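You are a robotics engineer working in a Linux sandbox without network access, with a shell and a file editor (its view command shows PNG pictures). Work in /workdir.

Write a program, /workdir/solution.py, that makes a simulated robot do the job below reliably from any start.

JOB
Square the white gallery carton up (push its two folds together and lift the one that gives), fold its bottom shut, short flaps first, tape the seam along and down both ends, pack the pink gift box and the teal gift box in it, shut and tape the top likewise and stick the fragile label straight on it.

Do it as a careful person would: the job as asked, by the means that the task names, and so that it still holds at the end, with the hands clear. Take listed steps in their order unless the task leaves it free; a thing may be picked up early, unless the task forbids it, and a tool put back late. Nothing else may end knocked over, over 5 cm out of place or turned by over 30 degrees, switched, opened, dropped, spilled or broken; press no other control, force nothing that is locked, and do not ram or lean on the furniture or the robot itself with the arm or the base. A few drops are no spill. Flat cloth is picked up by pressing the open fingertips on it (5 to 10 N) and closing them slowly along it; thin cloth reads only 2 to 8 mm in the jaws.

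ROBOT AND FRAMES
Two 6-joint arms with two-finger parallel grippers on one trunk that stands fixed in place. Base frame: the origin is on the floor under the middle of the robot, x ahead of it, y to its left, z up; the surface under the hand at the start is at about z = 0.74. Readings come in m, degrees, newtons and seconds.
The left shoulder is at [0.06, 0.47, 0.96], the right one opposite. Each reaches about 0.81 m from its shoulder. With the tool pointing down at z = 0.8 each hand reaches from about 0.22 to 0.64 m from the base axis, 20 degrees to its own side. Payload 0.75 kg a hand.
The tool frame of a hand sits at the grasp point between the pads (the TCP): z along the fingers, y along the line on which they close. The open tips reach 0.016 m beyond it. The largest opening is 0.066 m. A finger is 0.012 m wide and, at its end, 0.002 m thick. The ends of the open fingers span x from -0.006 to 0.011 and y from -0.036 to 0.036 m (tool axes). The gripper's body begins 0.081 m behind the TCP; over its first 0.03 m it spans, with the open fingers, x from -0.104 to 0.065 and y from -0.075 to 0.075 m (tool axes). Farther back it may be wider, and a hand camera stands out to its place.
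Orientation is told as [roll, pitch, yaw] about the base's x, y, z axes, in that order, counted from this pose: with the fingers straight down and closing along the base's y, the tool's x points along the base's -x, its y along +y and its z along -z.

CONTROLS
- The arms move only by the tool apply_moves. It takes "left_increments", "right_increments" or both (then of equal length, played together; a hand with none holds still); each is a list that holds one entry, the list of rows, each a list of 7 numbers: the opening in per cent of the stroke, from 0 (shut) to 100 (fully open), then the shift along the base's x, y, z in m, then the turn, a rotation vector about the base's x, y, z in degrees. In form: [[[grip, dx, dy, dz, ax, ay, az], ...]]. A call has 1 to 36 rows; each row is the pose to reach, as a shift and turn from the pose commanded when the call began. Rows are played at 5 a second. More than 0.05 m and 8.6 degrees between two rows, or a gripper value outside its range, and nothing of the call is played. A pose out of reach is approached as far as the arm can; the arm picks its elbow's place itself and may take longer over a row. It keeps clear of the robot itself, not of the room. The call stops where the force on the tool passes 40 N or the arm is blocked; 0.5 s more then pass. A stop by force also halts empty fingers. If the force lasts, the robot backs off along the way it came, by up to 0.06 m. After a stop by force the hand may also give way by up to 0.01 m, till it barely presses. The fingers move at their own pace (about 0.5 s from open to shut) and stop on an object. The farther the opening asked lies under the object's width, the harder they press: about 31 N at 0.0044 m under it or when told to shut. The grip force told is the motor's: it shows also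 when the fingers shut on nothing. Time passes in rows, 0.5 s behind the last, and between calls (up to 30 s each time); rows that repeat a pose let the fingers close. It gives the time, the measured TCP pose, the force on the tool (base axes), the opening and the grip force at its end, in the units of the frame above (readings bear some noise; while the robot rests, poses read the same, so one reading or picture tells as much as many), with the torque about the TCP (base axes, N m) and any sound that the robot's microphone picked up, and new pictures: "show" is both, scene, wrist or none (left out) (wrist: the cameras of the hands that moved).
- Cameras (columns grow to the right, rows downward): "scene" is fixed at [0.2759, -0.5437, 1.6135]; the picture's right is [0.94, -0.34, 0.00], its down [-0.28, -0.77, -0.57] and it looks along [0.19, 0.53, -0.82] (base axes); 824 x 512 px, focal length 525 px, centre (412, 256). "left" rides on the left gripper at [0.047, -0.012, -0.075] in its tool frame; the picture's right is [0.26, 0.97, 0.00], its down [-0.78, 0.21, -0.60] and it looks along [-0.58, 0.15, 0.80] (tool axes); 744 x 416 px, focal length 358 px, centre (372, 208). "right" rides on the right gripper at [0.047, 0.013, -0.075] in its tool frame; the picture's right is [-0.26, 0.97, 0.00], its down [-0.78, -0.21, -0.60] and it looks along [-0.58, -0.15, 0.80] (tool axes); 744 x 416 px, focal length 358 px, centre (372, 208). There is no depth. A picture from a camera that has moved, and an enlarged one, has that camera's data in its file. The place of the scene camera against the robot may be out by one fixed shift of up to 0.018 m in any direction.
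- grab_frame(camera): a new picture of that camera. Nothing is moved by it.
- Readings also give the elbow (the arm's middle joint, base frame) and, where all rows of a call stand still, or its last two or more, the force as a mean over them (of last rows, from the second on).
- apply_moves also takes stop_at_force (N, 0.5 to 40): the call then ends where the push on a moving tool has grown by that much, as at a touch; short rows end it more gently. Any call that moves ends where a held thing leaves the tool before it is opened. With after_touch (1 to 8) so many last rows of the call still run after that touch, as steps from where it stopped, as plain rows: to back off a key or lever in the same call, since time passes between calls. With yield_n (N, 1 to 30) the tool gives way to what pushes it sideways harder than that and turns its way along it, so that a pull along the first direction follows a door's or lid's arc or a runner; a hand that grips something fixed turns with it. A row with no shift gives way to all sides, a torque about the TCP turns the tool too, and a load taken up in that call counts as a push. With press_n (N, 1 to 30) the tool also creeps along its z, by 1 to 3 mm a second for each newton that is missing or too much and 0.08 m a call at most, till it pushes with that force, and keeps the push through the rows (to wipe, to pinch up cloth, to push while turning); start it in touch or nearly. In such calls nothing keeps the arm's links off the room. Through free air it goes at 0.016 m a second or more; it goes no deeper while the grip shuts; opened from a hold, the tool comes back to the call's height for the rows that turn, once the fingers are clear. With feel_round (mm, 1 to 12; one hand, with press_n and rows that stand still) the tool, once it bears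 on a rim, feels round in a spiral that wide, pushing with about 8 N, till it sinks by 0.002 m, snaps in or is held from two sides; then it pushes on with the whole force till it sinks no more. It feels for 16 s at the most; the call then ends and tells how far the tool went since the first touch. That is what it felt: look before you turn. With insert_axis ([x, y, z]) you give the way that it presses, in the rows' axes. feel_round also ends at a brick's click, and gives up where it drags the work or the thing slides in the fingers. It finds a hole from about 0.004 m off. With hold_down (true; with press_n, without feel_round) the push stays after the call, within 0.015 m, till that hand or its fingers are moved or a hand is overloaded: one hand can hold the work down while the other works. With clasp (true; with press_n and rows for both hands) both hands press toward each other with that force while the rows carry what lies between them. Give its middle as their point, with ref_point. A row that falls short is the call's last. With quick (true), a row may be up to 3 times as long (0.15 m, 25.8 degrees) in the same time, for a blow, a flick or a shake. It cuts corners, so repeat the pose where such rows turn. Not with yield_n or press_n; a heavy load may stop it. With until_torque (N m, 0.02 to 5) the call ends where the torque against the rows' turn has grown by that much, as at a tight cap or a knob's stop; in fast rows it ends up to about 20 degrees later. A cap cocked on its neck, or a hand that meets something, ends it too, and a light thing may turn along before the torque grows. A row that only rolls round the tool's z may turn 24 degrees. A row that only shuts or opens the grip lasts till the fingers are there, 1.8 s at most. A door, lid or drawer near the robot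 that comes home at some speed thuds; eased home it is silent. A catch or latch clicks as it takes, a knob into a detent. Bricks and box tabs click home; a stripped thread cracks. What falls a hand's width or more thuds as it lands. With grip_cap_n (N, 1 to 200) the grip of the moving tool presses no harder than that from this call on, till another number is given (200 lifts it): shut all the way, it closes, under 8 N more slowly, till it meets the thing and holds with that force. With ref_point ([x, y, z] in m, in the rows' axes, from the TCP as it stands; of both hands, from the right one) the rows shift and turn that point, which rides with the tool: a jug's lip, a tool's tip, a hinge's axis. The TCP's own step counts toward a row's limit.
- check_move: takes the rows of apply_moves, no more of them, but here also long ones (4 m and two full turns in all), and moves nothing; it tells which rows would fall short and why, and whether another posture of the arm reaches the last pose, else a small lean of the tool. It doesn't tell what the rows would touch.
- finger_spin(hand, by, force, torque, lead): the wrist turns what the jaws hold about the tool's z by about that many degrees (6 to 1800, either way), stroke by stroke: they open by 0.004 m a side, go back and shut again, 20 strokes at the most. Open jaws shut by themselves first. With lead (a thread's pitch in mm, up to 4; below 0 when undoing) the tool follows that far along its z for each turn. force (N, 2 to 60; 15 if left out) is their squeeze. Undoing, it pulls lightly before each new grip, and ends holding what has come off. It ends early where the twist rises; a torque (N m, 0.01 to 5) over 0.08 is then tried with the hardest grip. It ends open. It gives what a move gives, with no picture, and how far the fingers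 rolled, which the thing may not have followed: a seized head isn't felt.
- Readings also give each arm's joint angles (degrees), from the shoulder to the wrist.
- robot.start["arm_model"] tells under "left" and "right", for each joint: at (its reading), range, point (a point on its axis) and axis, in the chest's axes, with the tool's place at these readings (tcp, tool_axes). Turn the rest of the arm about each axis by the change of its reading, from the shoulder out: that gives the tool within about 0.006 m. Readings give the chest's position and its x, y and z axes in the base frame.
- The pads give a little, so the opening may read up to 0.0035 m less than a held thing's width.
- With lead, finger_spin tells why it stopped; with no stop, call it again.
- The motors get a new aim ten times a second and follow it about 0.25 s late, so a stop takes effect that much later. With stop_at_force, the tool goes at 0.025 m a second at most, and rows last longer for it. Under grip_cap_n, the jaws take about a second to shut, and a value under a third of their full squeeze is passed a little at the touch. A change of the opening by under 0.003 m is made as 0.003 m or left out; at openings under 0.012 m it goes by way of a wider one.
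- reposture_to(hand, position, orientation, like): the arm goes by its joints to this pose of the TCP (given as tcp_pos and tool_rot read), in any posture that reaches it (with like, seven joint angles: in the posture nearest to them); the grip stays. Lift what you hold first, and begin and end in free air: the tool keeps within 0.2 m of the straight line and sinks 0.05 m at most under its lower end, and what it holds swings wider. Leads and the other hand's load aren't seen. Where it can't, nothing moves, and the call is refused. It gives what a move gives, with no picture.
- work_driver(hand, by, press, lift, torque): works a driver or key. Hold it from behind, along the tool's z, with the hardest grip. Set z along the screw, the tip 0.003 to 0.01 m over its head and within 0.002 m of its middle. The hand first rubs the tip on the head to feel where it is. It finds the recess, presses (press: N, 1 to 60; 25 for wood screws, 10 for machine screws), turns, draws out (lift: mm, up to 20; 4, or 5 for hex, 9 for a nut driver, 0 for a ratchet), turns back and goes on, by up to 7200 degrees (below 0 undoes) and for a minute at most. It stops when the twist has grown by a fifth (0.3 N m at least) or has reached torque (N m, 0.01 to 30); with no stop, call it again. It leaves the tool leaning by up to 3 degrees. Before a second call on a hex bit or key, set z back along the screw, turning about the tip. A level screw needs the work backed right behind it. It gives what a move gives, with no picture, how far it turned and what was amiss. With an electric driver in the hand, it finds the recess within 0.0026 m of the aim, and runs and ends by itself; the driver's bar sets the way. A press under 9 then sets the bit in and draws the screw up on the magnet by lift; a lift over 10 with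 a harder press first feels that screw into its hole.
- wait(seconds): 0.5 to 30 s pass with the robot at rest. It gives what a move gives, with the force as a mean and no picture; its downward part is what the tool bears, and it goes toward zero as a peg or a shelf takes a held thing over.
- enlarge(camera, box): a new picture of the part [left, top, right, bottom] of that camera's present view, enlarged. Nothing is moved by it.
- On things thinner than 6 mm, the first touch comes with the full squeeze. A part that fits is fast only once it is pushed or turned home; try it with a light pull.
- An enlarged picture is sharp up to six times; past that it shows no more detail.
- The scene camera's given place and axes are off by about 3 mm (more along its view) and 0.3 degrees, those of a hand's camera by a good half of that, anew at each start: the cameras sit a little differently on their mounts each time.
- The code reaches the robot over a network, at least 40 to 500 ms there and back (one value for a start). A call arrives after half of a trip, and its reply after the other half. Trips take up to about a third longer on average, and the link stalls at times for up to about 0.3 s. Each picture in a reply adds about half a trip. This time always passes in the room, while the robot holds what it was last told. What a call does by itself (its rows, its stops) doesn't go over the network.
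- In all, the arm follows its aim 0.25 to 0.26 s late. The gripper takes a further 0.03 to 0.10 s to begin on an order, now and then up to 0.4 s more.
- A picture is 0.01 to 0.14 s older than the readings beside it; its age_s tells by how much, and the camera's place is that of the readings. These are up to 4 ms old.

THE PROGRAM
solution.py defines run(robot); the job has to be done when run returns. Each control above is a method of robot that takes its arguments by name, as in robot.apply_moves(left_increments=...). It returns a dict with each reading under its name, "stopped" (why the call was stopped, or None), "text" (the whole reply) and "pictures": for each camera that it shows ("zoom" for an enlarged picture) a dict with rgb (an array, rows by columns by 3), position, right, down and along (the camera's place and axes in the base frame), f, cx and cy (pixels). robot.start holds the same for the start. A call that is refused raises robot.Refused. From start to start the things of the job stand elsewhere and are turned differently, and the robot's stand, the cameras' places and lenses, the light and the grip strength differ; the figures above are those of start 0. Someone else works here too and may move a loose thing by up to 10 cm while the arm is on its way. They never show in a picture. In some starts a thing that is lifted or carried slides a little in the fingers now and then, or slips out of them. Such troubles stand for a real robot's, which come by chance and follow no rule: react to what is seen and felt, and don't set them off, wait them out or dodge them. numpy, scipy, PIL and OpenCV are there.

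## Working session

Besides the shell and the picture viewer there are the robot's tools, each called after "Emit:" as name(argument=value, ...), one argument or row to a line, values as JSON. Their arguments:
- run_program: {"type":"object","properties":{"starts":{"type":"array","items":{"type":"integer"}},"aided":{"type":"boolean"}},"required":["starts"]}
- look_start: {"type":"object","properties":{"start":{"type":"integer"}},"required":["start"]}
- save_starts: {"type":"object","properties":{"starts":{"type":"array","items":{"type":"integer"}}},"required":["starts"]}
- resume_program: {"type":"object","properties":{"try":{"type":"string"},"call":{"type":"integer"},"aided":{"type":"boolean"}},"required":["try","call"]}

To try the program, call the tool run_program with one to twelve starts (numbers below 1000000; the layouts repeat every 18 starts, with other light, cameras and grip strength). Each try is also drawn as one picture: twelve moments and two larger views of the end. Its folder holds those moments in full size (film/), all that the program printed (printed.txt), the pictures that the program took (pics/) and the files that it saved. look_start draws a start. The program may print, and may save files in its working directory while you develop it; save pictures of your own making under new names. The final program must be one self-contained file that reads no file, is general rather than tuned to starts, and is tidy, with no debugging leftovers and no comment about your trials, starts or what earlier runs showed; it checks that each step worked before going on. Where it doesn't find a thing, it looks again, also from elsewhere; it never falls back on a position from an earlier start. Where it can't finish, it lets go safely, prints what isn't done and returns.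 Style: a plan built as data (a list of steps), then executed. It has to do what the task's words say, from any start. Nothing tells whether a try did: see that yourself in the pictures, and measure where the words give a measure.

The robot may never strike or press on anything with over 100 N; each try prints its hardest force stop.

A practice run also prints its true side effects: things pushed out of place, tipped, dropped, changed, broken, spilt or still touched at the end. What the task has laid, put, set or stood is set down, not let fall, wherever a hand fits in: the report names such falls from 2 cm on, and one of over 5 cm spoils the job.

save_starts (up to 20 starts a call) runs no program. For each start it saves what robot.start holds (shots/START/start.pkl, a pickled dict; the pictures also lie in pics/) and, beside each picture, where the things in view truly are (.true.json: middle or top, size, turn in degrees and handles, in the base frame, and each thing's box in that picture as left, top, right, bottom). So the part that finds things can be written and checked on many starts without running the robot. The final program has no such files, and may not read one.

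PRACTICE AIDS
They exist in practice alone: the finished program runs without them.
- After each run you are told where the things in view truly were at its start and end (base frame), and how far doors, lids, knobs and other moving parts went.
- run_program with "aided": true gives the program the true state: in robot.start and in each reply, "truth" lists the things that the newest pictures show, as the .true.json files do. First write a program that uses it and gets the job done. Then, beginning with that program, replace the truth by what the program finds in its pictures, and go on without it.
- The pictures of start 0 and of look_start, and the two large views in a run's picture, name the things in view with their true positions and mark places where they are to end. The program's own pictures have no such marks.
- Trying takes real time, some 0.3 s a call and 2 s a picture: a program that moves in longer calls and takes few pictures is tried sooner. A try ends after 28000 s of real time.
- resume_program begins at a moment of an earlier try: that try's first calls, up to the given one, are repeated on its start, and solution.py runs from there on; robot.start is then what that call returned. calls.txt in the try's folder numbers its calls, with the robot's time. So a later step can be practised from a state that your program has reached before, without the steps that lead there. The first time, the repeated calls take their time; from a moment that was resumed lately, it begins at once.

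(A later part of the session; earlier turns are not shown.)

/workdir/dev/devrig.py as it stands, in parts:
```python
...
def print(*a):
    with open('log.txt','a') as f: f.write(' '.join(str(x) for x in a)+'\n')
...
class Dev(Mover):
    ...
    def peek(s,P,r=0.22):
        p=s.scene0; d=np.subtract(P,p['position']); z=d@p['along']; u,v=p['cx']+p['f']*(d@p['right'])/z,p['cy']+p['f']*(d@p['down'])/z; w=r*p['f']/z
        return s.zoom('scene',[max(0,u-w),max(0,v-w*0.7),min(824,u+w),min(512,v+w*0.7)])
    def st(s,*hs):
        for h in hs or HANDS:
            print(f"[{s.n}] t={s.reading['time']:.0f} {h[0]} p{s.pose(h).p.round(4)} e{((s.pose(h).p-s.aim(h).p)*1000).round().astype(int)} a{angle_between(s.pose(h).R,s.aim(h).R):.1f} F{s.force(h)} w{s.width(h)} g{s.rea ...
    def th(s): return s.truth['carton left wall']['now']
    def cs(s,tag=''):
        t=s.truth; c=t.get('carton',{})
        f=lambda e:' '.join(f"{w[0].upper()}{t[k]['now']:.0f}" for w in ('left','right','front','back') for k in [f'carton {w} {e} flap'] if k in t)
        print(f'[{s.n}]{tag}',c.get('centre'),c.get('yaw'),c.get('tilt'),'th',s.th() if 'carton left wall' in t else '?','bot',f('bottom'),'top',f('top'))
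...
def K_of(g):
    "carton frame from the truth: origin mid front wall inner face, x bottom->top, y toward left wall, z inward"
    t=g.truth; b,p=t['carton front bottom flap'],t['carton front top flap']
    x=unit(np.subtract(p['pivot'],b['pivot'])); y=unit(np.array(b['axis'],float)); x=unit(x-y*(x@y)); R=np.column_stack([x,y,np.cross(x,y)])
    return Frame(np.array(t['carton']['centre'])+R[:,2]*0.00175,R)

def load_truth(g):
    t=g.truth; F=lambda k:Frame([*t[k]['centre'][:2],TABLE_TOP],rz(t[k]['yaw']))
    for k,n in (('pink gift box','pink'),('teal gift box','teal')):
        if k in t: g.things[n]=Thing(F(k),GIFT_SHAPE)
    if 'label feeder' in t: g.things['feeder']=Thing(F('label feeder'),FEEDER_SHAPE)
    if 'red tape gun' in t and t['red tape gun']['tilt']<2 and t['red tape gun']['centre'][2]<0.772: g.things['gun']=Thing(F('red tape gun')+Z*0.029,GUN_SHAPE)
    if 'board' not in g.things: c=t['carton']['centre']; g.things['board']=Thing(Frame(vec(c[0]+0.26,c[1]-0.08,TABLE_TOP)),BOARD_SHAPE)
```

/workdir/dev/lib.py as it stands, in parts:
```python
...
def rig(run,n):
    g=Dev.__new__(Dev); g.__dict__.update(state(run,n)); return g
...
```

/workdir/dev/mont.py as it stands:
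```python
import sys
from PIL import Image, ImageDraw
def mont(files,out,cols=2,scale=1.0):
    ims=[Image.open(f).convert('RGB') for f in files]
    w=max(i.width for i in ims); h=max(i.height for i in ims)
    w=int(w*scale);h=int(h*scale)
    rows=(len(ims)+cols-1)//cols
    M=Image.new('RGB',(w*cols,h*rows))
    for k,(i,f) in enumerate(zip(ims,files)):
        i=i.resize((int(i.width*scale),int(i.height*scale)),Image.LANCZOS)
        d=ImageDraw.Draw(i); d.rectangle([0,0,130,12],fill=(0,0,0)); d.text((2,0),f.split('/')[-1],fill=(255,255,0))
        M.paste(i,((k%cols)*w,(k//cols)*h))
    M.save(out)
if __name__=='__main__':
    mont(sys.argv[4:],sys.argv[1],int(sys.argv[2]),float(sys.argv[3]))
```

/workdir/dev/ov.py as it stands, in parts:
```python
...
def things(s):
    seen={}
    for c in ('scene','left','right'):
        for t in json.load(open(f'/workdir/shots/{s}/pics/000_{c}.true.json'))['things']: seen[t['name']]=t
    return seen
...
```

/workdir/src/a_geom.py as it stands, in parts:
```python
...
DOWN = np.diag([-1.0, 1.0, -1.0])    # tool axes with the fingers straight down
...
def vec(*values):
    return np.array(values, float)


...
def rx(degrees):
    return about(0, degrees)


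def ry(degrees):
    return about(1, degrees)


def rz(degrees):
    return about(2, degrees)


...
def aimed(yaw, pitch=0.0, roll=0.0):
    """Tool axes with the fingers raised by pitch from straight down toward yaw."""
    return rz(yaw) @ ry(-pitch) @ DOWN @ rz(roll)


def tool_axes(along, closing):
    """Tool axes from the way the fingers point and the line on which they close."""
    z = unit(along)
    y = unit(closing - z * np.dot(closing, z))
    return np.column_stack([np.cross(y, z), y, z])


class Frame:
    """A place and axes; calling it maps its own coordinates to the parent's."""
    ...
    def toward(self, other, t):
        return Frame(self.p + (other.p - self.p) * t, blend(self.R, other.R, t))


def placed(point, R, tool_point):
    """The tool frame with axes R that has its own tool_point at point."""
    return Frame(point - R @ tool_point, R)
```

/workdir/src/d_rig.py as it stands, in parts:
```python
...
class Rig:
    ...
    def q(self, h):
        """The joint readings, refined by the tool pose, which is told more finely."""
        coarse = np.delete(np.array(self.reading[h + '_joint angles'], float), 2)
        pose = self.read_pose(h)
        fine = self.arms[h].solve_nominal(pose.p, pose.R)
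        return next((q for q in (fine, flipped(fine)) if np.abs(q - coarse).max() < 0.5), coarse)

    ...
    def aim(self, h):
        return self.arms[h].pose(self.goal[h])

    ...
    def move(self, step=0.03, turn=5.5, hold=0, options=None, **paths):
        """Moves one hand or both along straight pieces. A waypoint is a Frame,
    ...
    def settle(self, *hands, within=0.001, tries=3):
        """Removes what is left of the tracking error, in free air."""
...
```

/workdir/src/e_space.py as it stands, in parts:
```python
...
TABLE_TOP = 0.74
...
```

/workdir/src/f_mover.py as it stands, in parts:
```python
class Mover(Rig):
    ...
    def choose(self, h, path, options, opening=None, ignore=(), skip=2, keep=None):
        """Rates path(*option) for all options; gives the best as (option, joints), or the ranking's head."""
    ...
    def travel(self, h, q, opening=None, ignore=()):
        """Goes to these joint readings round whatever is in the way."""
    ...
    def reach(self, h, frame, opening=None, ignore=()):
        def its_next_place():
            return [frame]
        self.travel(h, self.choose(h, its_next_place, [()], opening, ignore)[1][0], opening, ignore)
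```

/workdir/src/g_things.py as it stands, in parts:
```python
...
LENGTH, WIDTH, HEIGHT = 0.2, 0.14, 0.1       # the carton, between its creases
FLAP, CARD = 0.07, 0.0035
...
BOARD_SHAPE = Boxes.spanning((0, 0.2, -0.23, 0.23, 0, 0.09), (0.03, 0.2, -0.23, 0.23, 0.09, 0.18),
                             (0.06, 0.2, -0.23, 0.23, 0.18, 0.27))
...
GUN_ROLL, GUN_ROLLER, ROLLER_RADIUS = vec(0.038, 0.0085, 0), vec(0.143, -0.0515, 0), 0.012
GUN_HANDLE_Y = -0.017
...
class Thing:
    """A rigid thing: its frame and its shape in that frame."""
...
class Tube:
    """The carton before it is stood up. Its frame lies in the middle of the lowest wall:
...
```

```bash
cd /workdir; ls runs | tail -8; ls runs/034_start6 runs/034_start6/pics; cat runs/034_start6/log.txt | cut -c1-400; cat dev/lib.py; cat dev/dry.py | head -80
```

```text
028_start6
029_start6
030_start6
031_start6
032_start6
033_start6
034_start6
035_start6
runs/034_start6:
calls.txt
film
film.png
log.txt
pics
printed.txt
solution.py
st

runs/034_start6/pics:
000_left.json
000_left.png
000_right.json
000_right.png
000_scene.json
000_scene.png
002_right.json
002_right.png
012_right.json
012_right.png
018_right.json
018_right.png
022_zoom.json
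022_zoom.png
026_right.json
026_right.png
027_zoom.json
027_zoom.png
[7] t=10 r p[ 0.4516 -0.48    0.7691] e[ 0 -1  0] a0.2 F[ 5.6 -2.7 -9.6] w0.066 g0.1
[8] t=12 r p[ 0.4512 -0.4792  0.7691] e[-1  0  0] a0.3 F[ 7.1 -1.1 -2.2] w0.0218 g20.0
{'name': 'red tape gun', 'centre': [0.503, -0.452, 0.769], 'size': [0.307, 0.125, 0.058], 'yaw': 9.0, 'tilt': 0, 'foot_top_z': [0.74, 0.798], 'handles': [[0.414, -0.485, 0.769]]}
[9] t=14 r p[ 0.4478 -0.4785  0.86  ] e[-4  1 -9] a1.2 F[ 3.2 -0.8 -7.4] w0.0218 g20.4
{'name': 'red tape gun', 'centre': [0.5, -0.451, 0.859], 'size': [0.307, 0.125, 0.058], 'yaw': 10.0, 'tilt': 1, 'foot_top_z': [0.826, 0.892], 'handles': [[0.411, -0.485, 0.862]]}
[14] t=23 r p[ 0.5077 -0.1791  1.0007] e[ 1 -1 -1] a0.3 F[ 3.6  0.8 -9.6] w0.0218 g20.2
{'name': 'red tape gun', 'centre': [0.54, -0.193, 0.952], 'size': [0.307, 0.125, 0.058], 'yaw': -20.0, 'tilt': 90, 'foot_top_z': [0.787, 1.118], 'handles': [[0.495, -0.177, 1.035]]}
[17] t=28 l p[ 0.4692 -0.0159  0.7696] e[ 2 -3 11] a1.1 F[-9.   8.9  9.9] w0.066 g0.1
[19] t=31 r p[ 0.5095 -0.1793  0.9624] e[ 3 -1  5] a0.9 F[1.5 0.4 6.6] w0.0218 g19.8
[19] [0.472, -0.023, 0.742] -90.0 0 th 2.0 bot L0 R-0 F0 B0 top L0 R-0 F0 B0
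[20] t=35 r p[ 0.3958 -0.1381  0.9623] e[ 2 -1  5] a0.9 F[ 9.6  6.8 -3.3] w0.0218 g19.9
[20] [0.472, -0.023, 0.742] -90.0 0 th 2.0 bot L0 R-0 F0 B0 top L0 R-0 F0 B0
['carton', 'pink gift box', 'carton inside', 'teal gift box', 'fragile label', 'carton front bottom flap', 'carton left bottom flap', 'carton back bottom flap', 'label feeder', 'carton right bottom flap', 'carton left wall', 'carton back wall', 'carton right wall', 'carton left top flap', 'carton front top flap', 'carton back top flap', 'red tape gun', 'carton right top flap']
end call 22
"loads the sources for offline use"
import glob,pickle,builtins,json,sys,os
for _f in sorted(glob.glob('/workdir/src/[a-y]_*.py')): exec(compile(open(_f).read(),_f,'exec'))
_print=print
exec(open('/workdir/dev/devrig.py').read()); print=_print
def state(run,n): return pickle.load(open(glob.glob(f'/workdir/runs/{run}*')[0]+f'/st/{n}.pkl','rb'))
def rig(run,n):
    g=Dev.__new__(Dev); g.__dict__.update(state(run,n)); return g
from PIL import Image
def loadpic(path):
    p=json.load(open(path[:-4]+'.json')); p['rgb']=np.array(Image.open(path).convert('RGB')); return p
def views(run):
    "(call number, camera, View) of all grab_frame pictures of a run"
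    d=glob.glob(f'/workdir/runs/{run}*')[0]; out=[]
    files=[f for f in sorted(glob.glob(d+'/pics/*.png')) if not os.path.basename(f).startswith('000')]
    calls=[int(l.split()[0]) for l in open(d+'/calls.txt') if 'grab_frame' in l or 'enlarge' in l]
    for f,n in zip(files,calls[-len(files):]):
        cam=f.split('_')[-1][:-4]; g=rig(run,n); g.__dict__.setdefault('scene_errors',np.zeros(6))
        out.append((n,cam,g.view('scene' if cam=='zoom' else cam,loadpic(f))))
    return out
def plan_view(v,F,xr,yr,res=0.0005,grid=0.02):
    xs=np.arange(xr[0],xr[1],res); ys=np.arange(yr[1],yr[0],-res); P=F(np.stack([*np.meshgrid(xs,ys),np.zeros((len(ys),len(xs)))],-1))
    im=v.sample(v.rgb,P).copy()
    if grid:
        for x in np.arange(np.ceil(xr[0]/grid),xr[1]/grid)*grid:
            u=int(round((x-xr[0])/res)); im[::3,min(u,len(xs)-1)]=(0,255,255); cv2.putText(im,f'{x*1000:.0f}',(u+1,10),0,0.35,(0,0,255))
        for y in np.arange(np.ceil(yr[0]/grid),yr[1]/grid)*grid:
            u=int(round((yr[1]-y)/res)); im[min(u,len(ys)-1),::3]=(0,255,255); cv2.putText(im,f'{y*1000:.0f}',(1,u-2),0,0.35,(0,0,255))
    return im
def show(ims,cols=1,name='m'):
    h=max(i.shape[0] for i in ims); w=max(i.shape[1] for i in ims); rows=-(-len(ims)//cols); M=np.zeros((rows*h,cols*w,3),np.uint8)
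    for k,i in enumerate(ims): M[k//cols*h:k//cols*h+i.shape[0],k%cols*w:k%cols*w+i.shape[1]]=i if i.ndim==3 else i[...,None]
    Image.fromarray(M).save(f'/workdir/pics/{name}.png')
"dry run of solution.py on an ideal kinematic robot"
import sys,os,pickle,json,glob,runpy,numpy as np,tempfile,traceback
start=int(sys.argv[1]) if len(sys.argv)>1 else 7
os.chdir(tempfile.mkdtemp())
S={'__name__':'sol'}; exec(compile(open('/workdir/solution.py').read(),'/workdir/solution.py','exec'),S)
K={}; exec(open('/workdir/dev/kin.py').read()+open('/workdir/dev/rig.py').read(),K)
st=pickle.load(open(f'/workdir/shots/{start}/start.pkl','rb')); T={}
for x in sorted(glob.glob(f'/workdir/shots/{start}/pics/*.true.json')):
    d=json.load(open(x))
    for t in (d if isinstance(d,list) else d.get('things',d)): T[t['name']]=t
c=T['white gallery carton']['centre']; T['red tape gun']={'name':'red tape gun','centre':[c[0]+0.033,c[1]-0.433,0.769],'yaw':10.0,'tilt':0,'handles':[[c[0]-0.056,c[1]-0.467,0.769]]}
st['truth']=list(T.values()); pics=st['pictures']
if os.path.exists('/workdir/dev/resume.txt'):
    t,n=open('/workdir/dev/resume.txt').read().split()
    k=pickle.load(open(glob.glob(f'/workdir/runs/{t}*')[0]+f'/st/{n}.pkl','rb')); st={**k['reading'],'pictures':pics,'truth':[]}
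Rot=K['Rot']
class R:
    Refused=MemoryError
    def __init__(s):
        s.start=st; s.r={**st,'stopped':None,'text':''}
        s.c={h:(np.array(st[h+'_tcp_pos']),K['rpy2R'](st[h+'_tool_rot'])) for h in ('left','right')}
        if 'k' in globals(): s.c={h:(k['command'][h].p,k['command'][h].R) for h in s.c}
    def put(s,h,p,T,like=None):
        q=K['near_ik'](h,p,T,np.array(s.r[h+'_joint angles'] if like is None else like)); s.c[h]=(p,T)
        s.r[h+'_tcp_pos']=list(p); s.r[h+'_tool_rot']=list(K['R2rpy'](T)); s.r[h+'_joint angles']=list(q)
    def reposture_to(s,hand,position,orientation,like=None): s.put(hand,np.array(position),K['rpy2R'](orientation),like); return dict(s.r)
    def apply_moves(s,**k):
        for h in ('left','right'):
            if h+'_increments' in k:
                p,T=s.c[h]; last=np.zeros(7)
                for w in map(np.array,k[h+'_increments'][0]):
                    assert k.get('quick') or np.linalg.norm((w-last)[1:4])<=0.05 and (Rot.from_rotvec(w[4:],degrees=True)*Rot.from_rotvec(last[4:],degrees=True).inv()).magnitude()<=np.radians(8.6),'row too long'
                    last=w; s.put(h,p+w[1:4],Rot.from_rotvec(w[4:],degrees=True).as_matrix()@T); s.r[h+'_gripper_width']=w[0]*0.00066
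        return dict(s.r)
    def grab_frame(s,camera): return {**s.r,'pictures':pics}
    def enlarge(s,camera,box): return {**s.r,'pictures':{'zoom':pics[camera]}}
    def wait(s,seconds): return dict(s.r)
try: S['run'](R()); print('dry ok')
except Exception as e:
    tb=traceback.extract_tb(e.__traceback__); print('DRY FAIL',repr(e)); [print('  ',f.lineno,f.line[:150]) for f in tb[1:3]]
L=open('log.txt').read() if os.path.exists('log.txt') else ''
print(L if len(sys.argv)>2 else ''.join(l+'\n' for l in L.split('\n') if l.startswith(('TROUBLE','DRY'))),end='')
```

View /workdir/start0/pics/000_scene.png

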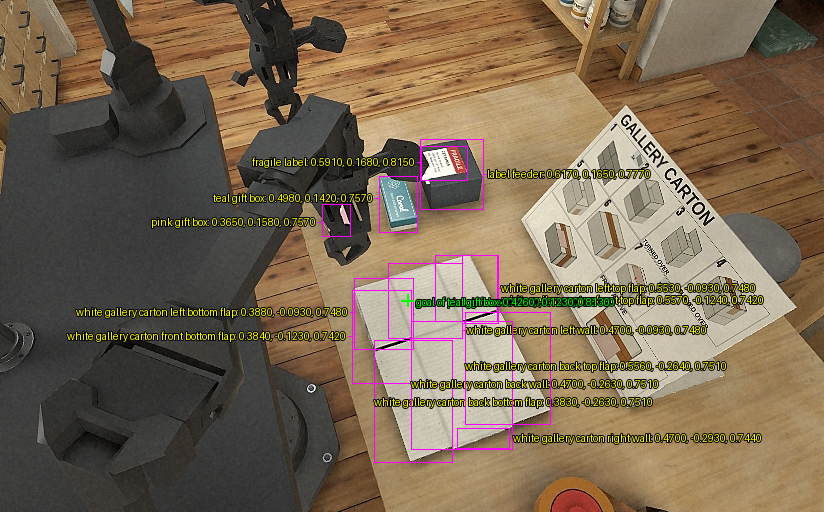

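```bash
cd /workdir; ls -la pics | head -60; for d in runs/00[1-5]* runs/033*; do echo $d; ls $d/pics | grep png | tr '\n' ' '; echo; done
```

```text
total 23112
drwxr-xr-x 2 agent agent    4096 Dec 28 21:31 .
drwxr-xr-x 8 agent agent    4096 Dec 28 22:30 ..
-rw-r--r-- 1 agent agent 3762927 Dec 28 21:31 cal2.png
-rw-r--r-- 1 agent agent 3452461 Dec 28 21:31 cal6.png
-rw-r--r-- 1 agent agent 3652109 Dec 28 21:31 cal7.png
-rw-r--r-- 1 agent agent  431982 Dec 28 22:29 m.png
-rw-r--r-- 1 agent agent 3977378 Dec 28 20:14 m_scene0.png
-rw-r--r-- 1 agent agent 3754253 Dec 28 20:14 m_scene1.png
-rw-r--r-- 1 agent agent 3851243 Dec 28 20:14 m_scene2.png
-rw-r--r-- 1 agent agent  361046 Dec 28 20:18 r023.png
-rw-r--r-- 1 agent agent  395315 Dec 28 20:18 r024.png
runs/002_start7
000_left.png 000_right.png 000_scene.png 003_right.png 006_right.png 008_right.png 010_right.png 013_right.png 015_right.png 016_scene.png 
runs/003_start7
000_left.png 000_right.png 000_scene.png 004_right.png 005_zoom.png 008_right.png 009_zoom.png 011_right.png 012_zoom.png 015_right.png 016_zoom.png 018_right.png 019_zoom.png 022_right.png 023_zoom.png 024_zoom.png 026_zoom.png 027_zoom.png 
runs/004_start7
000_left.png 000_right.png 000_scene.png 
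runs/005_start7
000_left.png 000_right.png 000_scene.png 007_scene.png 009_zoom.png 019_zoom.png 020_right.png 021_left.png 
runs/033_start6
000_left.png 000_right.png 000_scene.png 002_right.png 006_right.png 009_right.png 013_right.png 017_right.png 021_right.png 
```

```bash
cd /workdir; python3 dev/mont.py pics/m.png 2 0.9 runs/003_start7/pics/024_zoom.png runs/003_start7/pics/026_zoom.png runs/033_start6/pics/009_right.png runs/033_start6/pics/017_right.png runs/034_start6/pics/022_zoom.png runs/034_start6/pics/027_zoom.png
```

```text
(no output)
```

View /workdir/pics/m.png

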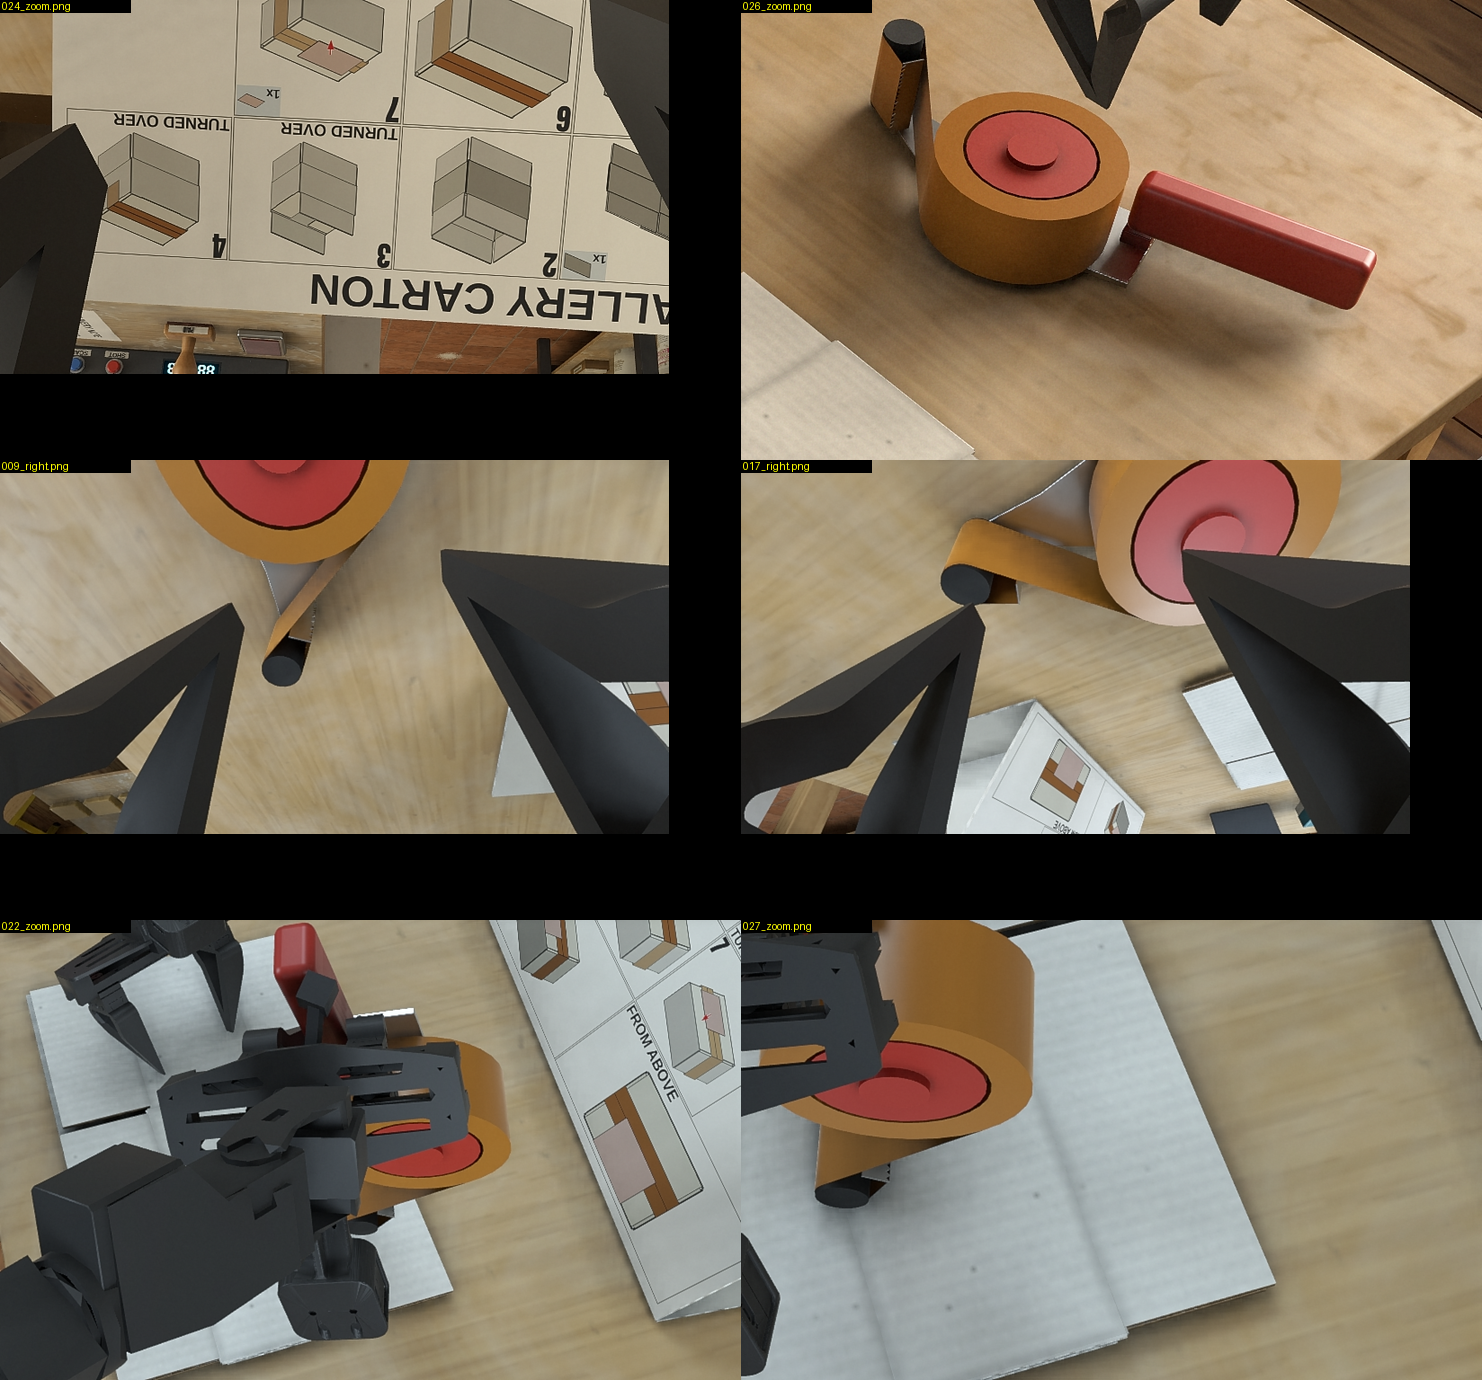

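```bash
cd /workdir; cat > dev/e17.py <<'E'
def experiment(g):
    c=np.array(g.truth['carton']['centre']); c[2]=0.74
    held=Frame(vec(-0.055,GUN_HANDLE_Y,0.0),aimed(0,40,0))
    def gun(p,phi,psi):
        Tv=rz(psi)@X
        R=np.column_stack([-Z,-Tv,np.cross(Z,Tv)])@rz(-phi)
        return placed(p,R,GUN_ROLLER)@held
    p0=c+vec(0.0,-0.17,0.0121+ROLLER_RADIUS)
    g.loads['right']=None
    for phi,d in ((-50,0.025),(34,0.02)):
        def rolling(psi): return [gun(p0+Z*0.03,phi,psi),gun(p0,phi,psi),gun(p0+rz(psi)@X*0.05,phi,psi)]
        g.move(right=g.aim('right')+Z*0.05)
        (psi,),q=g.choose('right',rolling,[(a,) for a in (180,160,200,140,220,120,100)],ignore=('carton',)); Tv=rz(psi)@X; print(psi,q.round())
        g.travel('right',q[0]); g.settle('right'); g.st('right')
        g.move(right=gun(p0-Z*d,phi,psi),step=0.005,hold=10); g.st('right')
        g.move(right=gun(p0+Tv*0.05-Z*d,phi,psi),step=0.005); g.st('right'); g.peek(p0+Z*0.02,0.12)
        print(g.truth['red tape gun'])
    g.move(right=g.aim('right')+Z*0.06); g.peek(p0+Z*0.02,0.12)
E
V=v dev/mk dev/e17.py 034 22 | cut -c1-200
```

```text
dry ok
160 [[ 56.   1. 139.  33. -29.  98.]
 [ 56.   6. 141.  27. -35. 105.]
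 [ 67.   5. 142.  42. -39.  98.]]
[25] t=35 r p[ 0.3502 -0.1488  0.9475] e[0 0 0] a0.3 F[ 9.6  6.8 -3.3] w0.0 g19.9
[26] t=35 r p[ 0.3511 -0.1486  0.8953] e[1 0 2] a0.5 F[ 9.6  6.8 -3.3] w0.0 g19.9
[27] t=35 r p[ 0.3053 -0.1296  0.9144] e[ 2  2 22] a3.0 F[ 9.6  6.8 -3.3] w0.0 g19.9
{'name': 'red tape gun', 'centre': [0.428, -0.152, 0.915], 'size': [0.307, 0.125, 0.058], 'yaw': -19.0, 'tilt': 91, 'foot_top_z': [0.749, 1.08], 'handles': [[0.382, -0.136, 0.997]]}
160 [[  7.  50.  52.  56.  83. 121.]
 [  7.  52.  54.  56.  81. 118.]
 [ 10.  42.  73.  59.  74. 111.]]
[33] t=35 r p[ 0.6018 -0.2398  0.9382] e[-1  1 -1] a0.2 F[ 9.6  6.8 -3.3] w0.0 g19.9
[34] t=35 r p[ 0.6029 -0.2394  0.8891] e[0 1 0] a0.4 F[ 9.6  6.8 -3.3] w0.0 g19.9
[35] t=35 r p[ 0.5586 -0.2221  0.916 ] e[ 3  1 27] a3.3 F[ 9.6  6.8 -3.3] w0.0 g19.9
{'name': 'red tape gun', 'centre': [0.428, -0.152, 0.915], 'size': [0.307, 0.125, 0.058], 'yaw': -19.0, 'tilt': 91, 'foot_top_z': [0.749, 1.08], 'handles': [[0.382, -0.136, 0.997]]}
end call 38
```

Emit:
resume_program(
  try="034_start6",
  call=22,
  aided=true,
)

```text
start 6: the program ran to its end; ended at 65 s after 17 calls; force stops 0; side effects: pk carton left is still touched; pk gun is still touched; picture: runs/036_start6/film.png
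truly, at the start (base frame, m): white gallery carton middle [0.47, -0.02, 0.742], turned -90.0 degrees; pink gift box middle [0.379, 0.22, 0.757], turned -93.0 degrees; white gallery carton inside top [0.425, -0.02, 0.813], turned -90.0 degrees; teal gift box middle [0.473, 0.229, 0.757], turned -105.0 degrees; fragile label middle [0.585, 0.26, 0.815], turned -93.0 degrees; white gallery carton front bottom flap middle [0.384, -0.02, 0.742], turned to 0.0 degrees (shut 90.0, open 0.0); white gallery carton left bottom flap middle [0.388, 0.01, 0.748], turned to 0.0 degrees (shut 90.0, open 0.0); white gallery carton back bottom flap middle [0.384, -0.16, 0.751], turned to 0.0 degrees (shut 90.0, open 0.0); label feeder middle [0.611, 0.259, 0.777], turned -93.0 degrees; white gallery carton right bottom flap middle [0.388, -0.19, 0.744], turned to -0.0 degrees (shut 90.0, open 0.0); white gallery carton left wall middle [0.47, 0.01, 0.748], turned to 2.0 degrees (shut 90.0, open 0.0); white gallery carton back wall middle [0.47, -0.16, 0.751], turned to 178.0 degrees (shut 90.0, open 0.0); white gallery carton right wall middle [0.47, -0.19, 0.744], turned to 2.0 degrees (shut 90.0, open 0.0); white gallery carton left top flap middle [0.552, 0.01, 0.748], turned to 0.0 degrees (shut 90.0, open 0.0); white gallery carton front top flap middle [0.556, -0.02, 0.742], turned to 0.0 degrees (shut 90.0, open 0.0); white gallery carton back top flap middle [0.556, -0.16, 0.751], turned to 0.0 degrees (shut 90.0, open 0.0)
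truly, at the end (base frame, m): pink gift box middle [0.379, 0.22, 0.757], turned -93.0 degrees; white gallery carton inside top [0.428, -0.024, 0.813], turned -90.0 degrees; teal gift box middle [0.473, 0.229, 0.757], turned -105.0 degrees; fragile label middle [0.585, 0.26, 0.815], turned -93.0 degrees; white gallery carton left wall middle [0.473, 0.006, 0.748], turned to 2.0 degrees (shut 90.0, open 0.0); red tape gun middle [0.536, -0.236, 0.896], turned -168.0 degrees; white gallery carton left bottom flap middle [0.391, 0.006, 0.748], turned to 0.0 degrees (shut 90.0, open 0.0); white gallery carton front bottom flap middle [0.387, -0.024, 0.742], turned to 0.0 degrees (shut 90.0, open 0.0); white gallery carton left top flap middle [0.556, 0.006, 0.748], turned to 0.0 degrees (shut 90.0, open 0.0); white gallery carton front top flap middle [0.559, -0.024, 0.742], turned to 0.0 degrees (shut 90.0, open 0.0); white gallery carton back wall middle [0.473, -0.164, 0.751], turned to 178.0 degrees (shut 90.0, open 0.0); white gallery carton back bottom flap middle [0.386, -0.164, 0.75], turned to 0.1 degrees (shut 90.0, open 0.0); white gallery carton back top flap middle [0.559, -0.164, 0.75], turned to 0.5 degrees (shut 90.0, open 0.0); white gallery carton right wall middle [0.473, -0.194, 0.744], turned to 2.0 degrees (shut 90.0, open 0.0); white gallery carton right bottom flap middle [0.39, -0.194, 0.744], turned to -0.0 degrees (shut 90.0, open 0.0); white gallery carton right top flap middle [0.555, -0.194, 0.744], turned to -0.1 degrees (shut 90.0, open 0.0)
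truly, parts that move: white gallery carton front bottom flap turns from 90 (shut) to 0 (open) degrees: 0 at the start, 0 to 0 on the way, 0 at the end; white gallery carton left bottom flap turns from 90 (shut) to 0 (open) degrees: 0 at the start, 0 to 0 on the way, 0 at the end; white gallery carton back bottom flap turns from 90 (shut) to 0 (open) degrees: 0 at the start, 0 to 0.1 on the way, 0.1 at the end; white gallery carton right bottom flap turns from 90 (shut) to 0 (open) degrees: -0 at the start, -0 to -0 on the way, -0 at the end; white gallery carton left wall turns from 90 (shut) to 0 (open) degrees: 2 at the start, 2 to 2 on the way, 2 at the end; white gallery carton back wall turns from 90 (shut) to 0 (open) degrees: 178 at the start, 178 to 178 on the way, 178 at the end; white gallery carton right wall turns from 90 (shut) to 0 (open) degrees: 2 at the start, 2 to 2 on the way, 2 at the end; white gallery carton left top flap turns from 90 (shut) to 0 (open) degrees: 0 at the start, 0 to 0 on the way, 0 at the end
```

```bash
cd /workdir; dev/see 3 3 0.7 | cut -c1-200
```

```text
160 [[ 56.   1. 139.  33. -29.  98.]
 [ 56.   6. 141.  27. -35. 105.]
 [ 67.   5. 142.  42. -39.  98.]]
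[26] t=40 r p[ 0.3497 -0.1478  0.9474] e[-1  1  0] a0.2 F[-6.5 -7.8 -2.7] w0.0218 g19.8
[27] t=45 r p[ 0.351  -0.1433  0.9016] e[1 5 9] a3.3 F[0.3 1.7 7.4] w0.0223 g19.6
[28] t=48 r p[ 0.3055 -0.1289  0.9033] e[ 2  3 10] a2.3 F[ 4.3  6.1 -5. ] w0.0223 g19.7
{'name': 'red tape gun', 'centre': [0.357, -0.149, 0.886], 'size': [0.307, 0.125, 0.058], 'yaw': -19.0, 'tilt': 91, 'foot_top_z': [0.747, 1.025], 'handles': [[0.275, -0.121, 0.925]]}
160 [[  7.  50.  52.  56.  83. 121.]
 [  7.  52.  54.  56.  81. 118.]
 [ 10.  42.  73.  59.  74. 111.]]
[34] t=56 r p[ 0.6021 -0.2395  0.9359] e[-1  1 -3] a0.4 F[  3.6   0.8 -10.1] w0.0218 g19.7
[35] t=61 r p[ 0.604  -0.2388  0.8948] e[1 2 6] a1.0 F[-7.4 -1.2  2.3] w0.0218 g20.5
[36] t=63 r p[ 0.5578 -0.2233  0.8939] e[2 0 5] a0.7 F[17.4  1.6 -6.6] w0.0219 g19.9
{'name': 'red tape gun', 'centre': [0.537, -0.239, 0.844], 'size': [0.307, 0.125, 0.058], 'yaw': -163.0, 'tilt': 71, 'foot_top_z': [0.685, 1.004], 'handles': [[0.583, -0.216, 0.924]]}
end call 39
```

View /workdir/pics/m.png

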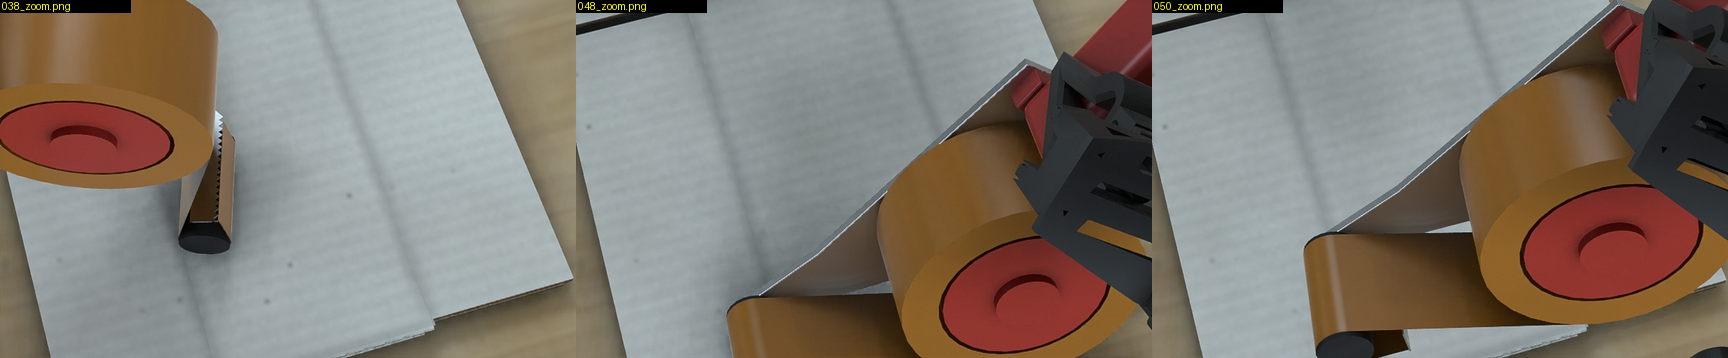

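```bash
cd /workdir
cat dev/e14.py; cat runs/032_start6/log.txt | cut -c1-170; python3 - <<'E'
exec(open('dev/lib.py').read())
g=rig('032',24); print(g.__dict__.keys())
for k,t in g.truth.items():
    if 'flap' in k and 'bottom' in k or 'wall' in k or k in('carton','carton inside'): print(t)
E
```

```text
def experiment(g):
    g.known(6)
    lead=vec(0.0005,0,0.017); trail=vec(0.01,0,0.017)
    c=np.array(g.truth['carton']['centre']); c[2]=0.74
    def L(x,z,p=28): return placed(c+vec(-0.117+x,-0.01,z),aimed(0,p,0),lead)
    TR=rx(45)@DOWN; low=fingertip(-1)
    def R(th,r,x=-0.1,out=0.0):
        return placed(c+vec(x,-0.1-r*cosd(th)-out*sind(th),0.0035+r*sind(th)-out*cosd(th)),TR,low)
    def R0(y,z): return placed(c+vec(-0.1,-0.237+y,z),TR,low)
    g.repose('right',g.arms['right'].joints([R0(-0.01,0.13)])[0])
    g.repose('left',g.arms['left'].joints([L(-0.01,0.14)])[0])
    g.move(left=(L(-0.008,0.02),0.004),right=R0(-0.008,0.012))
    g.move(left=L(-0.007,0.007),right=R0(-0.006,0.002),step=0.005); g.settle('left','right')
    g.move(left=[L(0.002,0.007),L(0.001,-0.003)],step=0.003)
    g.move(right=R0(0.006,0.001),step=0.003)
    g.move(right=[R(10,0.13,out=0.003),R(20,0.13,out=0.003)]+[R(t,0.127,out=0.004) for t in range(30,71,10)],step=0.01); g.cs('up')
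    g.move(right=[R(t,0.127,out=0.004) for t in range(60,14,-5)],step=0.01); g.cs('rest')
    K=Frame(g.truth['carton']['centre'],rz(g.truth['carton']['yaw']+90))+Z*0.0018
    def L2(x,z): return placed(K(x,-0.03,z),K.R@aimed(0,45,0),trail)
    def R2(th,out=0.0035,r=0.125):
        p=np.interp(th,[20,60,90,150],[75,80,70,25])
        return placed(K(0,-0.1-r*cosd(th)-out*sind(th),r*sind(th)-out*cosd(th)),K.R@aimed(90,p,0),lead)
    g.move(right=[g.aim('right')-Y*0.04,g.aim('right')-Y*0.04+Z*0.08])
    g.move(left=[g.aim('left')+vec(-0.01,0,0.015),(L2(-0.135,0.012),0.066),L2(-0.105,0.008),L2(-0.105,-0.008)],step=0.01); g.st('left'); g.cs()
    th0=g.th()
    g.move(right=[R2(th0,0.01)+vec(0,-0.03,0.05),R2(th0,0.01)-Y*0.03,R2(th0,0.01)]); g.peek(c+Z*0.05)
    for top in (90,110,130,145):
        g.move(right=[R2(t) for t in np.arange(th0,top,6)]+[R2(top)],step=0.015,hold=3); g.cs('held'); g.st('right')
        if top==130: g.peek(c+Z*0.05)
        g.move(right=[R2(t) for t in np.arange(top,top*0.45,-4)],step=0.01,hold=3); g.cs('free'); th0=top*0.45
    g.call('wait',seconds=20); g.cs('later')
[9]up [0.476, -0.012, 0.743] -91.0 1 th 59.7 bot L0 R6 F-0 B-1 top L0 R-0 F0 B0
[10]rest [0.476, -0.009, 0.742] -91.0 0 th 21.4 bot L0 R1 F-0 B-1 top L0 R-0 F0 B0
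[12] t=27 l p[ 0.3666 -0.0392  0.7617] e[ 1 -2  7] a0.5 F[-6.1 13.6  9.4] w0.066 g0.0
[12] [0.486, -0.012, 0.742] -93.0 0 th 20.4 bot L0 R1 F-0 B-1 top L0 R-0 F0 B0
[15]held [0.489, -0.008, 0.742] -91.0 0 th 88.3 bot L0 R1 F-0 B-1 top L0 R-0 F0 B0
[15] t=36 r p[ 0.4742 -0.1302  0.8733] e[ 0 -2 -2] a0.2 F[ 0.6 -1.6 -6.4] w0.066 g0.1
[16]free [0.489, -0.008, 0.742] -91.0 0 th 42.2 bot L0 R1 F-0 B-1 top L0 R-0 F0 B0
[17]held [0.489, -0.008, 0.742] -91.0 0 th 108.6 bot L0 R1 F-0 B-1 top L0 R-0 F0 B0
[17] t=44 r p[ 0.4755 -0.0853  0.87  ] e[ 1 -2 -3] a0.3 F[-9.3 -7.8  3.8] w0.066 g0.1
[18]free [0.49, -0.008, 0.742] -91.0 0 th 52.2 bot L0 R1 F-0 B-1 top L0 R-0 F0 B0
[19]held [0.49, -0.008, 0.742] -91.0 0 th 128.2 bot L0 R0 F-0 B-1 top L0 R-0 F0 B0
[19] t=52 r p[ 0.4765 -0.0439  0.8552] e[ 1 -2  0] a0.2 F[-8.1 -6.7  3.1] w0.0659 g0.0
[21]free [0.49, -0.008, 0.742] -91.0 0 th 73.2 bot L0 R0 F-0 B-1 top L0 R-0 F0 B0
[22]held [0.496, 0.01, 0.742] -86.0 0 th 135.0 bot L0 R1 F-0 B-1 top L0 R-0 F0 B0
[22] t=62 r p[ 0.484 -0.023  0.841] e[ 8 -7  7] a0.8 F[-11.6 -15.9   7. ] w0.066 g0.1
[23]free [0.495, 0.01, 0.742] -86.0 0 th 84.7 bot L0 R0 F-0 B-1 top L0 R-0 F0 B0
[24]later [0.496, 0.01, 0.742] -86.0 0 th 84.6 bot L0 R0 F-0 B-1 top L0 R-0 F0 B0
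end call 24
dict_keys(['arms', 'reading', 'drives', 'goal', 'command', 'opening', 'n', 'truth', 'mem', 'scene0', 'resumed'])
{'name': 'white gallery carton', 'centre': [0.496, 0.01, 0.742], 'size': [0.2, 0.101, 0.004], 'yaw': -86.0, 'tilt': 0, 'foot_top_z': [0.74, 0.744]}
{'name': 'white gallery carton inside', 'top': [0.451, 0.007, 0.814], 'size': [0.188, 0.128], 'yaw': -86.0}
{'name': 'white gallery carton front bottom flap', 'centre': [0.409, 0.004, 0.742], 'handles': [[0.38, 0.035, 0.742]], 'moves': 'turns', 'axis': [-0.07, 1.0, 0.0], 'pivot': [0.445, 0.007, 0.742], 'now': -0.0, 'shut_open': [90.0, 0.0]}
{'name': 'white gallery carton left bottom flap', 'centre': [0.407, 0.1, 0.814], 'handles': [[0.38, 0.096, 0.836]], 'moves': 'turns', 'axis': [0.01, -0.09, 1.0], 'pivot': [0.443, 0.102, 0.814], 'now': 0.0, 'shut_open': [90.0, 0.0]}
{'name': 'white gallery carton back bottom flap', 'centre': [0.41, -0.008, 0.885], 'handles': [[0.385, -0.042, 0.886]], 'moves': 'turns', 'axis': [0.07, -1.0, 0.0], 'pivot': [0.446, -0.006, 0.885], 'now': -0.8, 'shut_open': [90.0, 0.0]}
{'name': 'white gallery carton right bottom flap', 'centre': [0.42, -0.103, 0.813], 'handles': [[0.393, -0.103, 0.791]], 'moves': 'turns', 'axis': [-0.01, 0.09, -1.0], 'pivot': [0.456, -0.101, 0.813], 'now': 0.2, 'shut_open': [90.0, 0.0]}
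{'name': 'white gallery carton left wall', 'centre': [0.489, 0.105, 0.814], 'moves': 'turns', 'axis': [-1.0, -0.07, 0.0], 'pivot': [0.49, 0.097, 0.883], 'now': 84.6, 'shut_open': [90.0, 0.0]}
{'name': 'white gallery carton back wall', 'centre': [0.496, -0.003, 0.885], 'moves': 'turns', 'axis': [-1.0, -0.07, 0.0], 'pivot': [0.503, -0.102, 0.883], 'now': 95.4, 'shut_open': [90.0, 0.0]}
{'name': 'white gallery carton right wall', 'centre': [0.503, -0.098, 0.813], 'moves': 'turns', 'axis': [-1.0, -0.07, 0.0], 'pivot': [0.502, -0.09, 0.744], 'now': 84.6, 'shut_open': [90.0, 0.0]}
```

```bash
cd /workdir; cat > dev/e18.py <<'E'
def experiment(g):
    load_truth(g); g.things['board']=Thing(Frame(vec(0.73,-0.1,TABLE_TOP)),BOARD_SHAPE)
    K=K_of(g); g.things['carton']=tube=Tube(K,g.th())
    g.move(left=[g.aim('left')+vec(-0.02,0,0.015),g.aim('left')+vec(-0.06,0,0.03)],right=[g.aim('right')+vec(0,-0.03,0.03),g.aim('right')+vec(0,-0.08,0.1)])
    g.reach('left',Frame(vec(0.33,0.25,1.0),DOWN)); g.cs()
    K=K_of(g); th=g.th(); g.things['carton']=tube=Tube(K,th)
    mid=rx(-th)@Y*-WIDTH
    def grip(yaw,s): return Frame(mid+vec(-0.055,0,CARD/2),rz(yaw)@tool_axes(X,Z*s))
    def goal(w): return Frame(vec(0.47,-0.03,TABLE_TOP+0.121),rz(w)@ry(90))@Frame(-mid/2)
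    def path(yaw,s,w):
        H=grip(yaw,s); a,b=K@H,goal(w)@H
        return [a-a.R[:,2]*0.1,a,a+Z*0.05]+[(a+Z*0.1).toward(b+Z*0.06,t) for t in np.linspace(0,1,8)]+[b]
    (yaw,s,w),q=g.choose('right',path,[(yaw,s,w) for yaw in (0,15,-15) for s in (1,-1) for w in (90,-90)],opening=0.03,ignore=('carton',)); print(yaw,s,w,q.round())
    P=path(yaw,s,w)
    g.travel('right',q[0],0.04); g.settle('right'); g.move(right=P[1],step=0.015); g.settle('right'); g.st('right'); g.cs()
    g.move(right=0.0,hold=3); g.st('right'); g.cs(); g.peek(K.p+Z*0.08)
    g.move(right=P[2:4],step=0.015); g.st('right'); g.cs()
    g.move(right=P[4:-1],step=0.015,turn=4); g.st('right'); g.cs(); g.peek(K.p+Z*0.15)
    g.move(right=P[-1]+Z*0.002,step=0.008); g.st('right'); g.cs()
    g.move(right=0.03,hold=2); g.move(right=P[-1]+Z*0.12); g.cs(); g.peek(K.p+Z*0.15); print(K_of(g).p,K_of(g).R,goal(w).p)
E
V=v dev/mk dev/e18.py 032 24 | cut -c1-200
```

```text
DRY FAIL AssertionError('row too long')
   760 try: experiment(g)
   797 g.move(right=0.03,hold=2); g.move(right=P[-1]+Z*0.12); g.cs(); g.peek(K.p+Z*0.15); print(K_of(g).p,K_of(g).R,goal(w).p)
[26] [0.496, 0.01, 0.742] -86.0 0 th 84.6 bot L0 R0 F-0 B-1 top L0 R-0 F0 B0
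15 1 -90 [[  76.   40.  112. -124.   75. -114.]
 [  65.   47.   96. -131.   65. -119.]
 [  65.   40.   97. -128.   61. -124.]
 [  65.   33.   97. -125.   58. -130.]
 [  66.   33.   92. -106.   58. -132.]
 [  66.   32.   86.  -88.   60. -135.]
 [  65.   32.   80.  -71.   63. -137.]
 [  62.   32.   73.  -56.   66. -138.]
 [  58.   32.   67.  -41.   71. -138.]
 [  53.   32.   63.  -27.   75. -136.]
 [  47.   32.   60.  -14.   78. -133.]
 [  47.   34.   69.  -14.   67. -131.]]
[34] t=88 r p[ 0.442  -0.0083  0.8835] e[ 0 -1 -1] a0.3 F[-1.3 -0.4  2.6] w0.039999999999999994 g0.0
[34] [0.496, 0.01, 0.742] -86.0 0 th 84.6 bot L0 R0 F-0 B-1 top L0 R-0 F0 B0
[35] t=88 r p[ 0.442  -0.0083  0.8835] e[ 0 -1 -1] a0.3 F[-1.3 -0.4  2.6] w0.0 g0.0
[35] [0.496, 0.01, 0.742] -86.0 0 th 84.6 bot L0 R0 F-0 B-1 top L0 R-0 F0 B0
[37] t=88 r p[ 0.4424 -0.0087  1.006 ] e[ 0 -2 21] a2.2 F[-1.3 -0.4  2.6] w0.0 g0.0
[37] [0.496, 0.01, 0.742] -86.0 0 th 84.6 bot L0 R0 F-0 B-1 top L0 R-0 F0 B0
[38] t=88 r p[ 0.4621 -0.1022  0.9885] e[-1 -1 13] a1.3 F[-1.3 -0.4  2.6] w0.0 g0.0
[38] [0.496, 0.01, 0.742] -86.0 0 th 84.6 bot L0 R0 F-0 B-1 top L0 R-0 F0 B0
[40] t=88 r p[ 0.4629 -0.1028  0.9148] e[-1 -1 -3] a0.6 F[-1.3 -0.4  2.6] w0.0 g0.0
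[40] [0.496, 0.01, 0.742] -86.0 0 th 84.6 bot L0 R0 F-0 B-1 top L0 R-0 F0 B0
```

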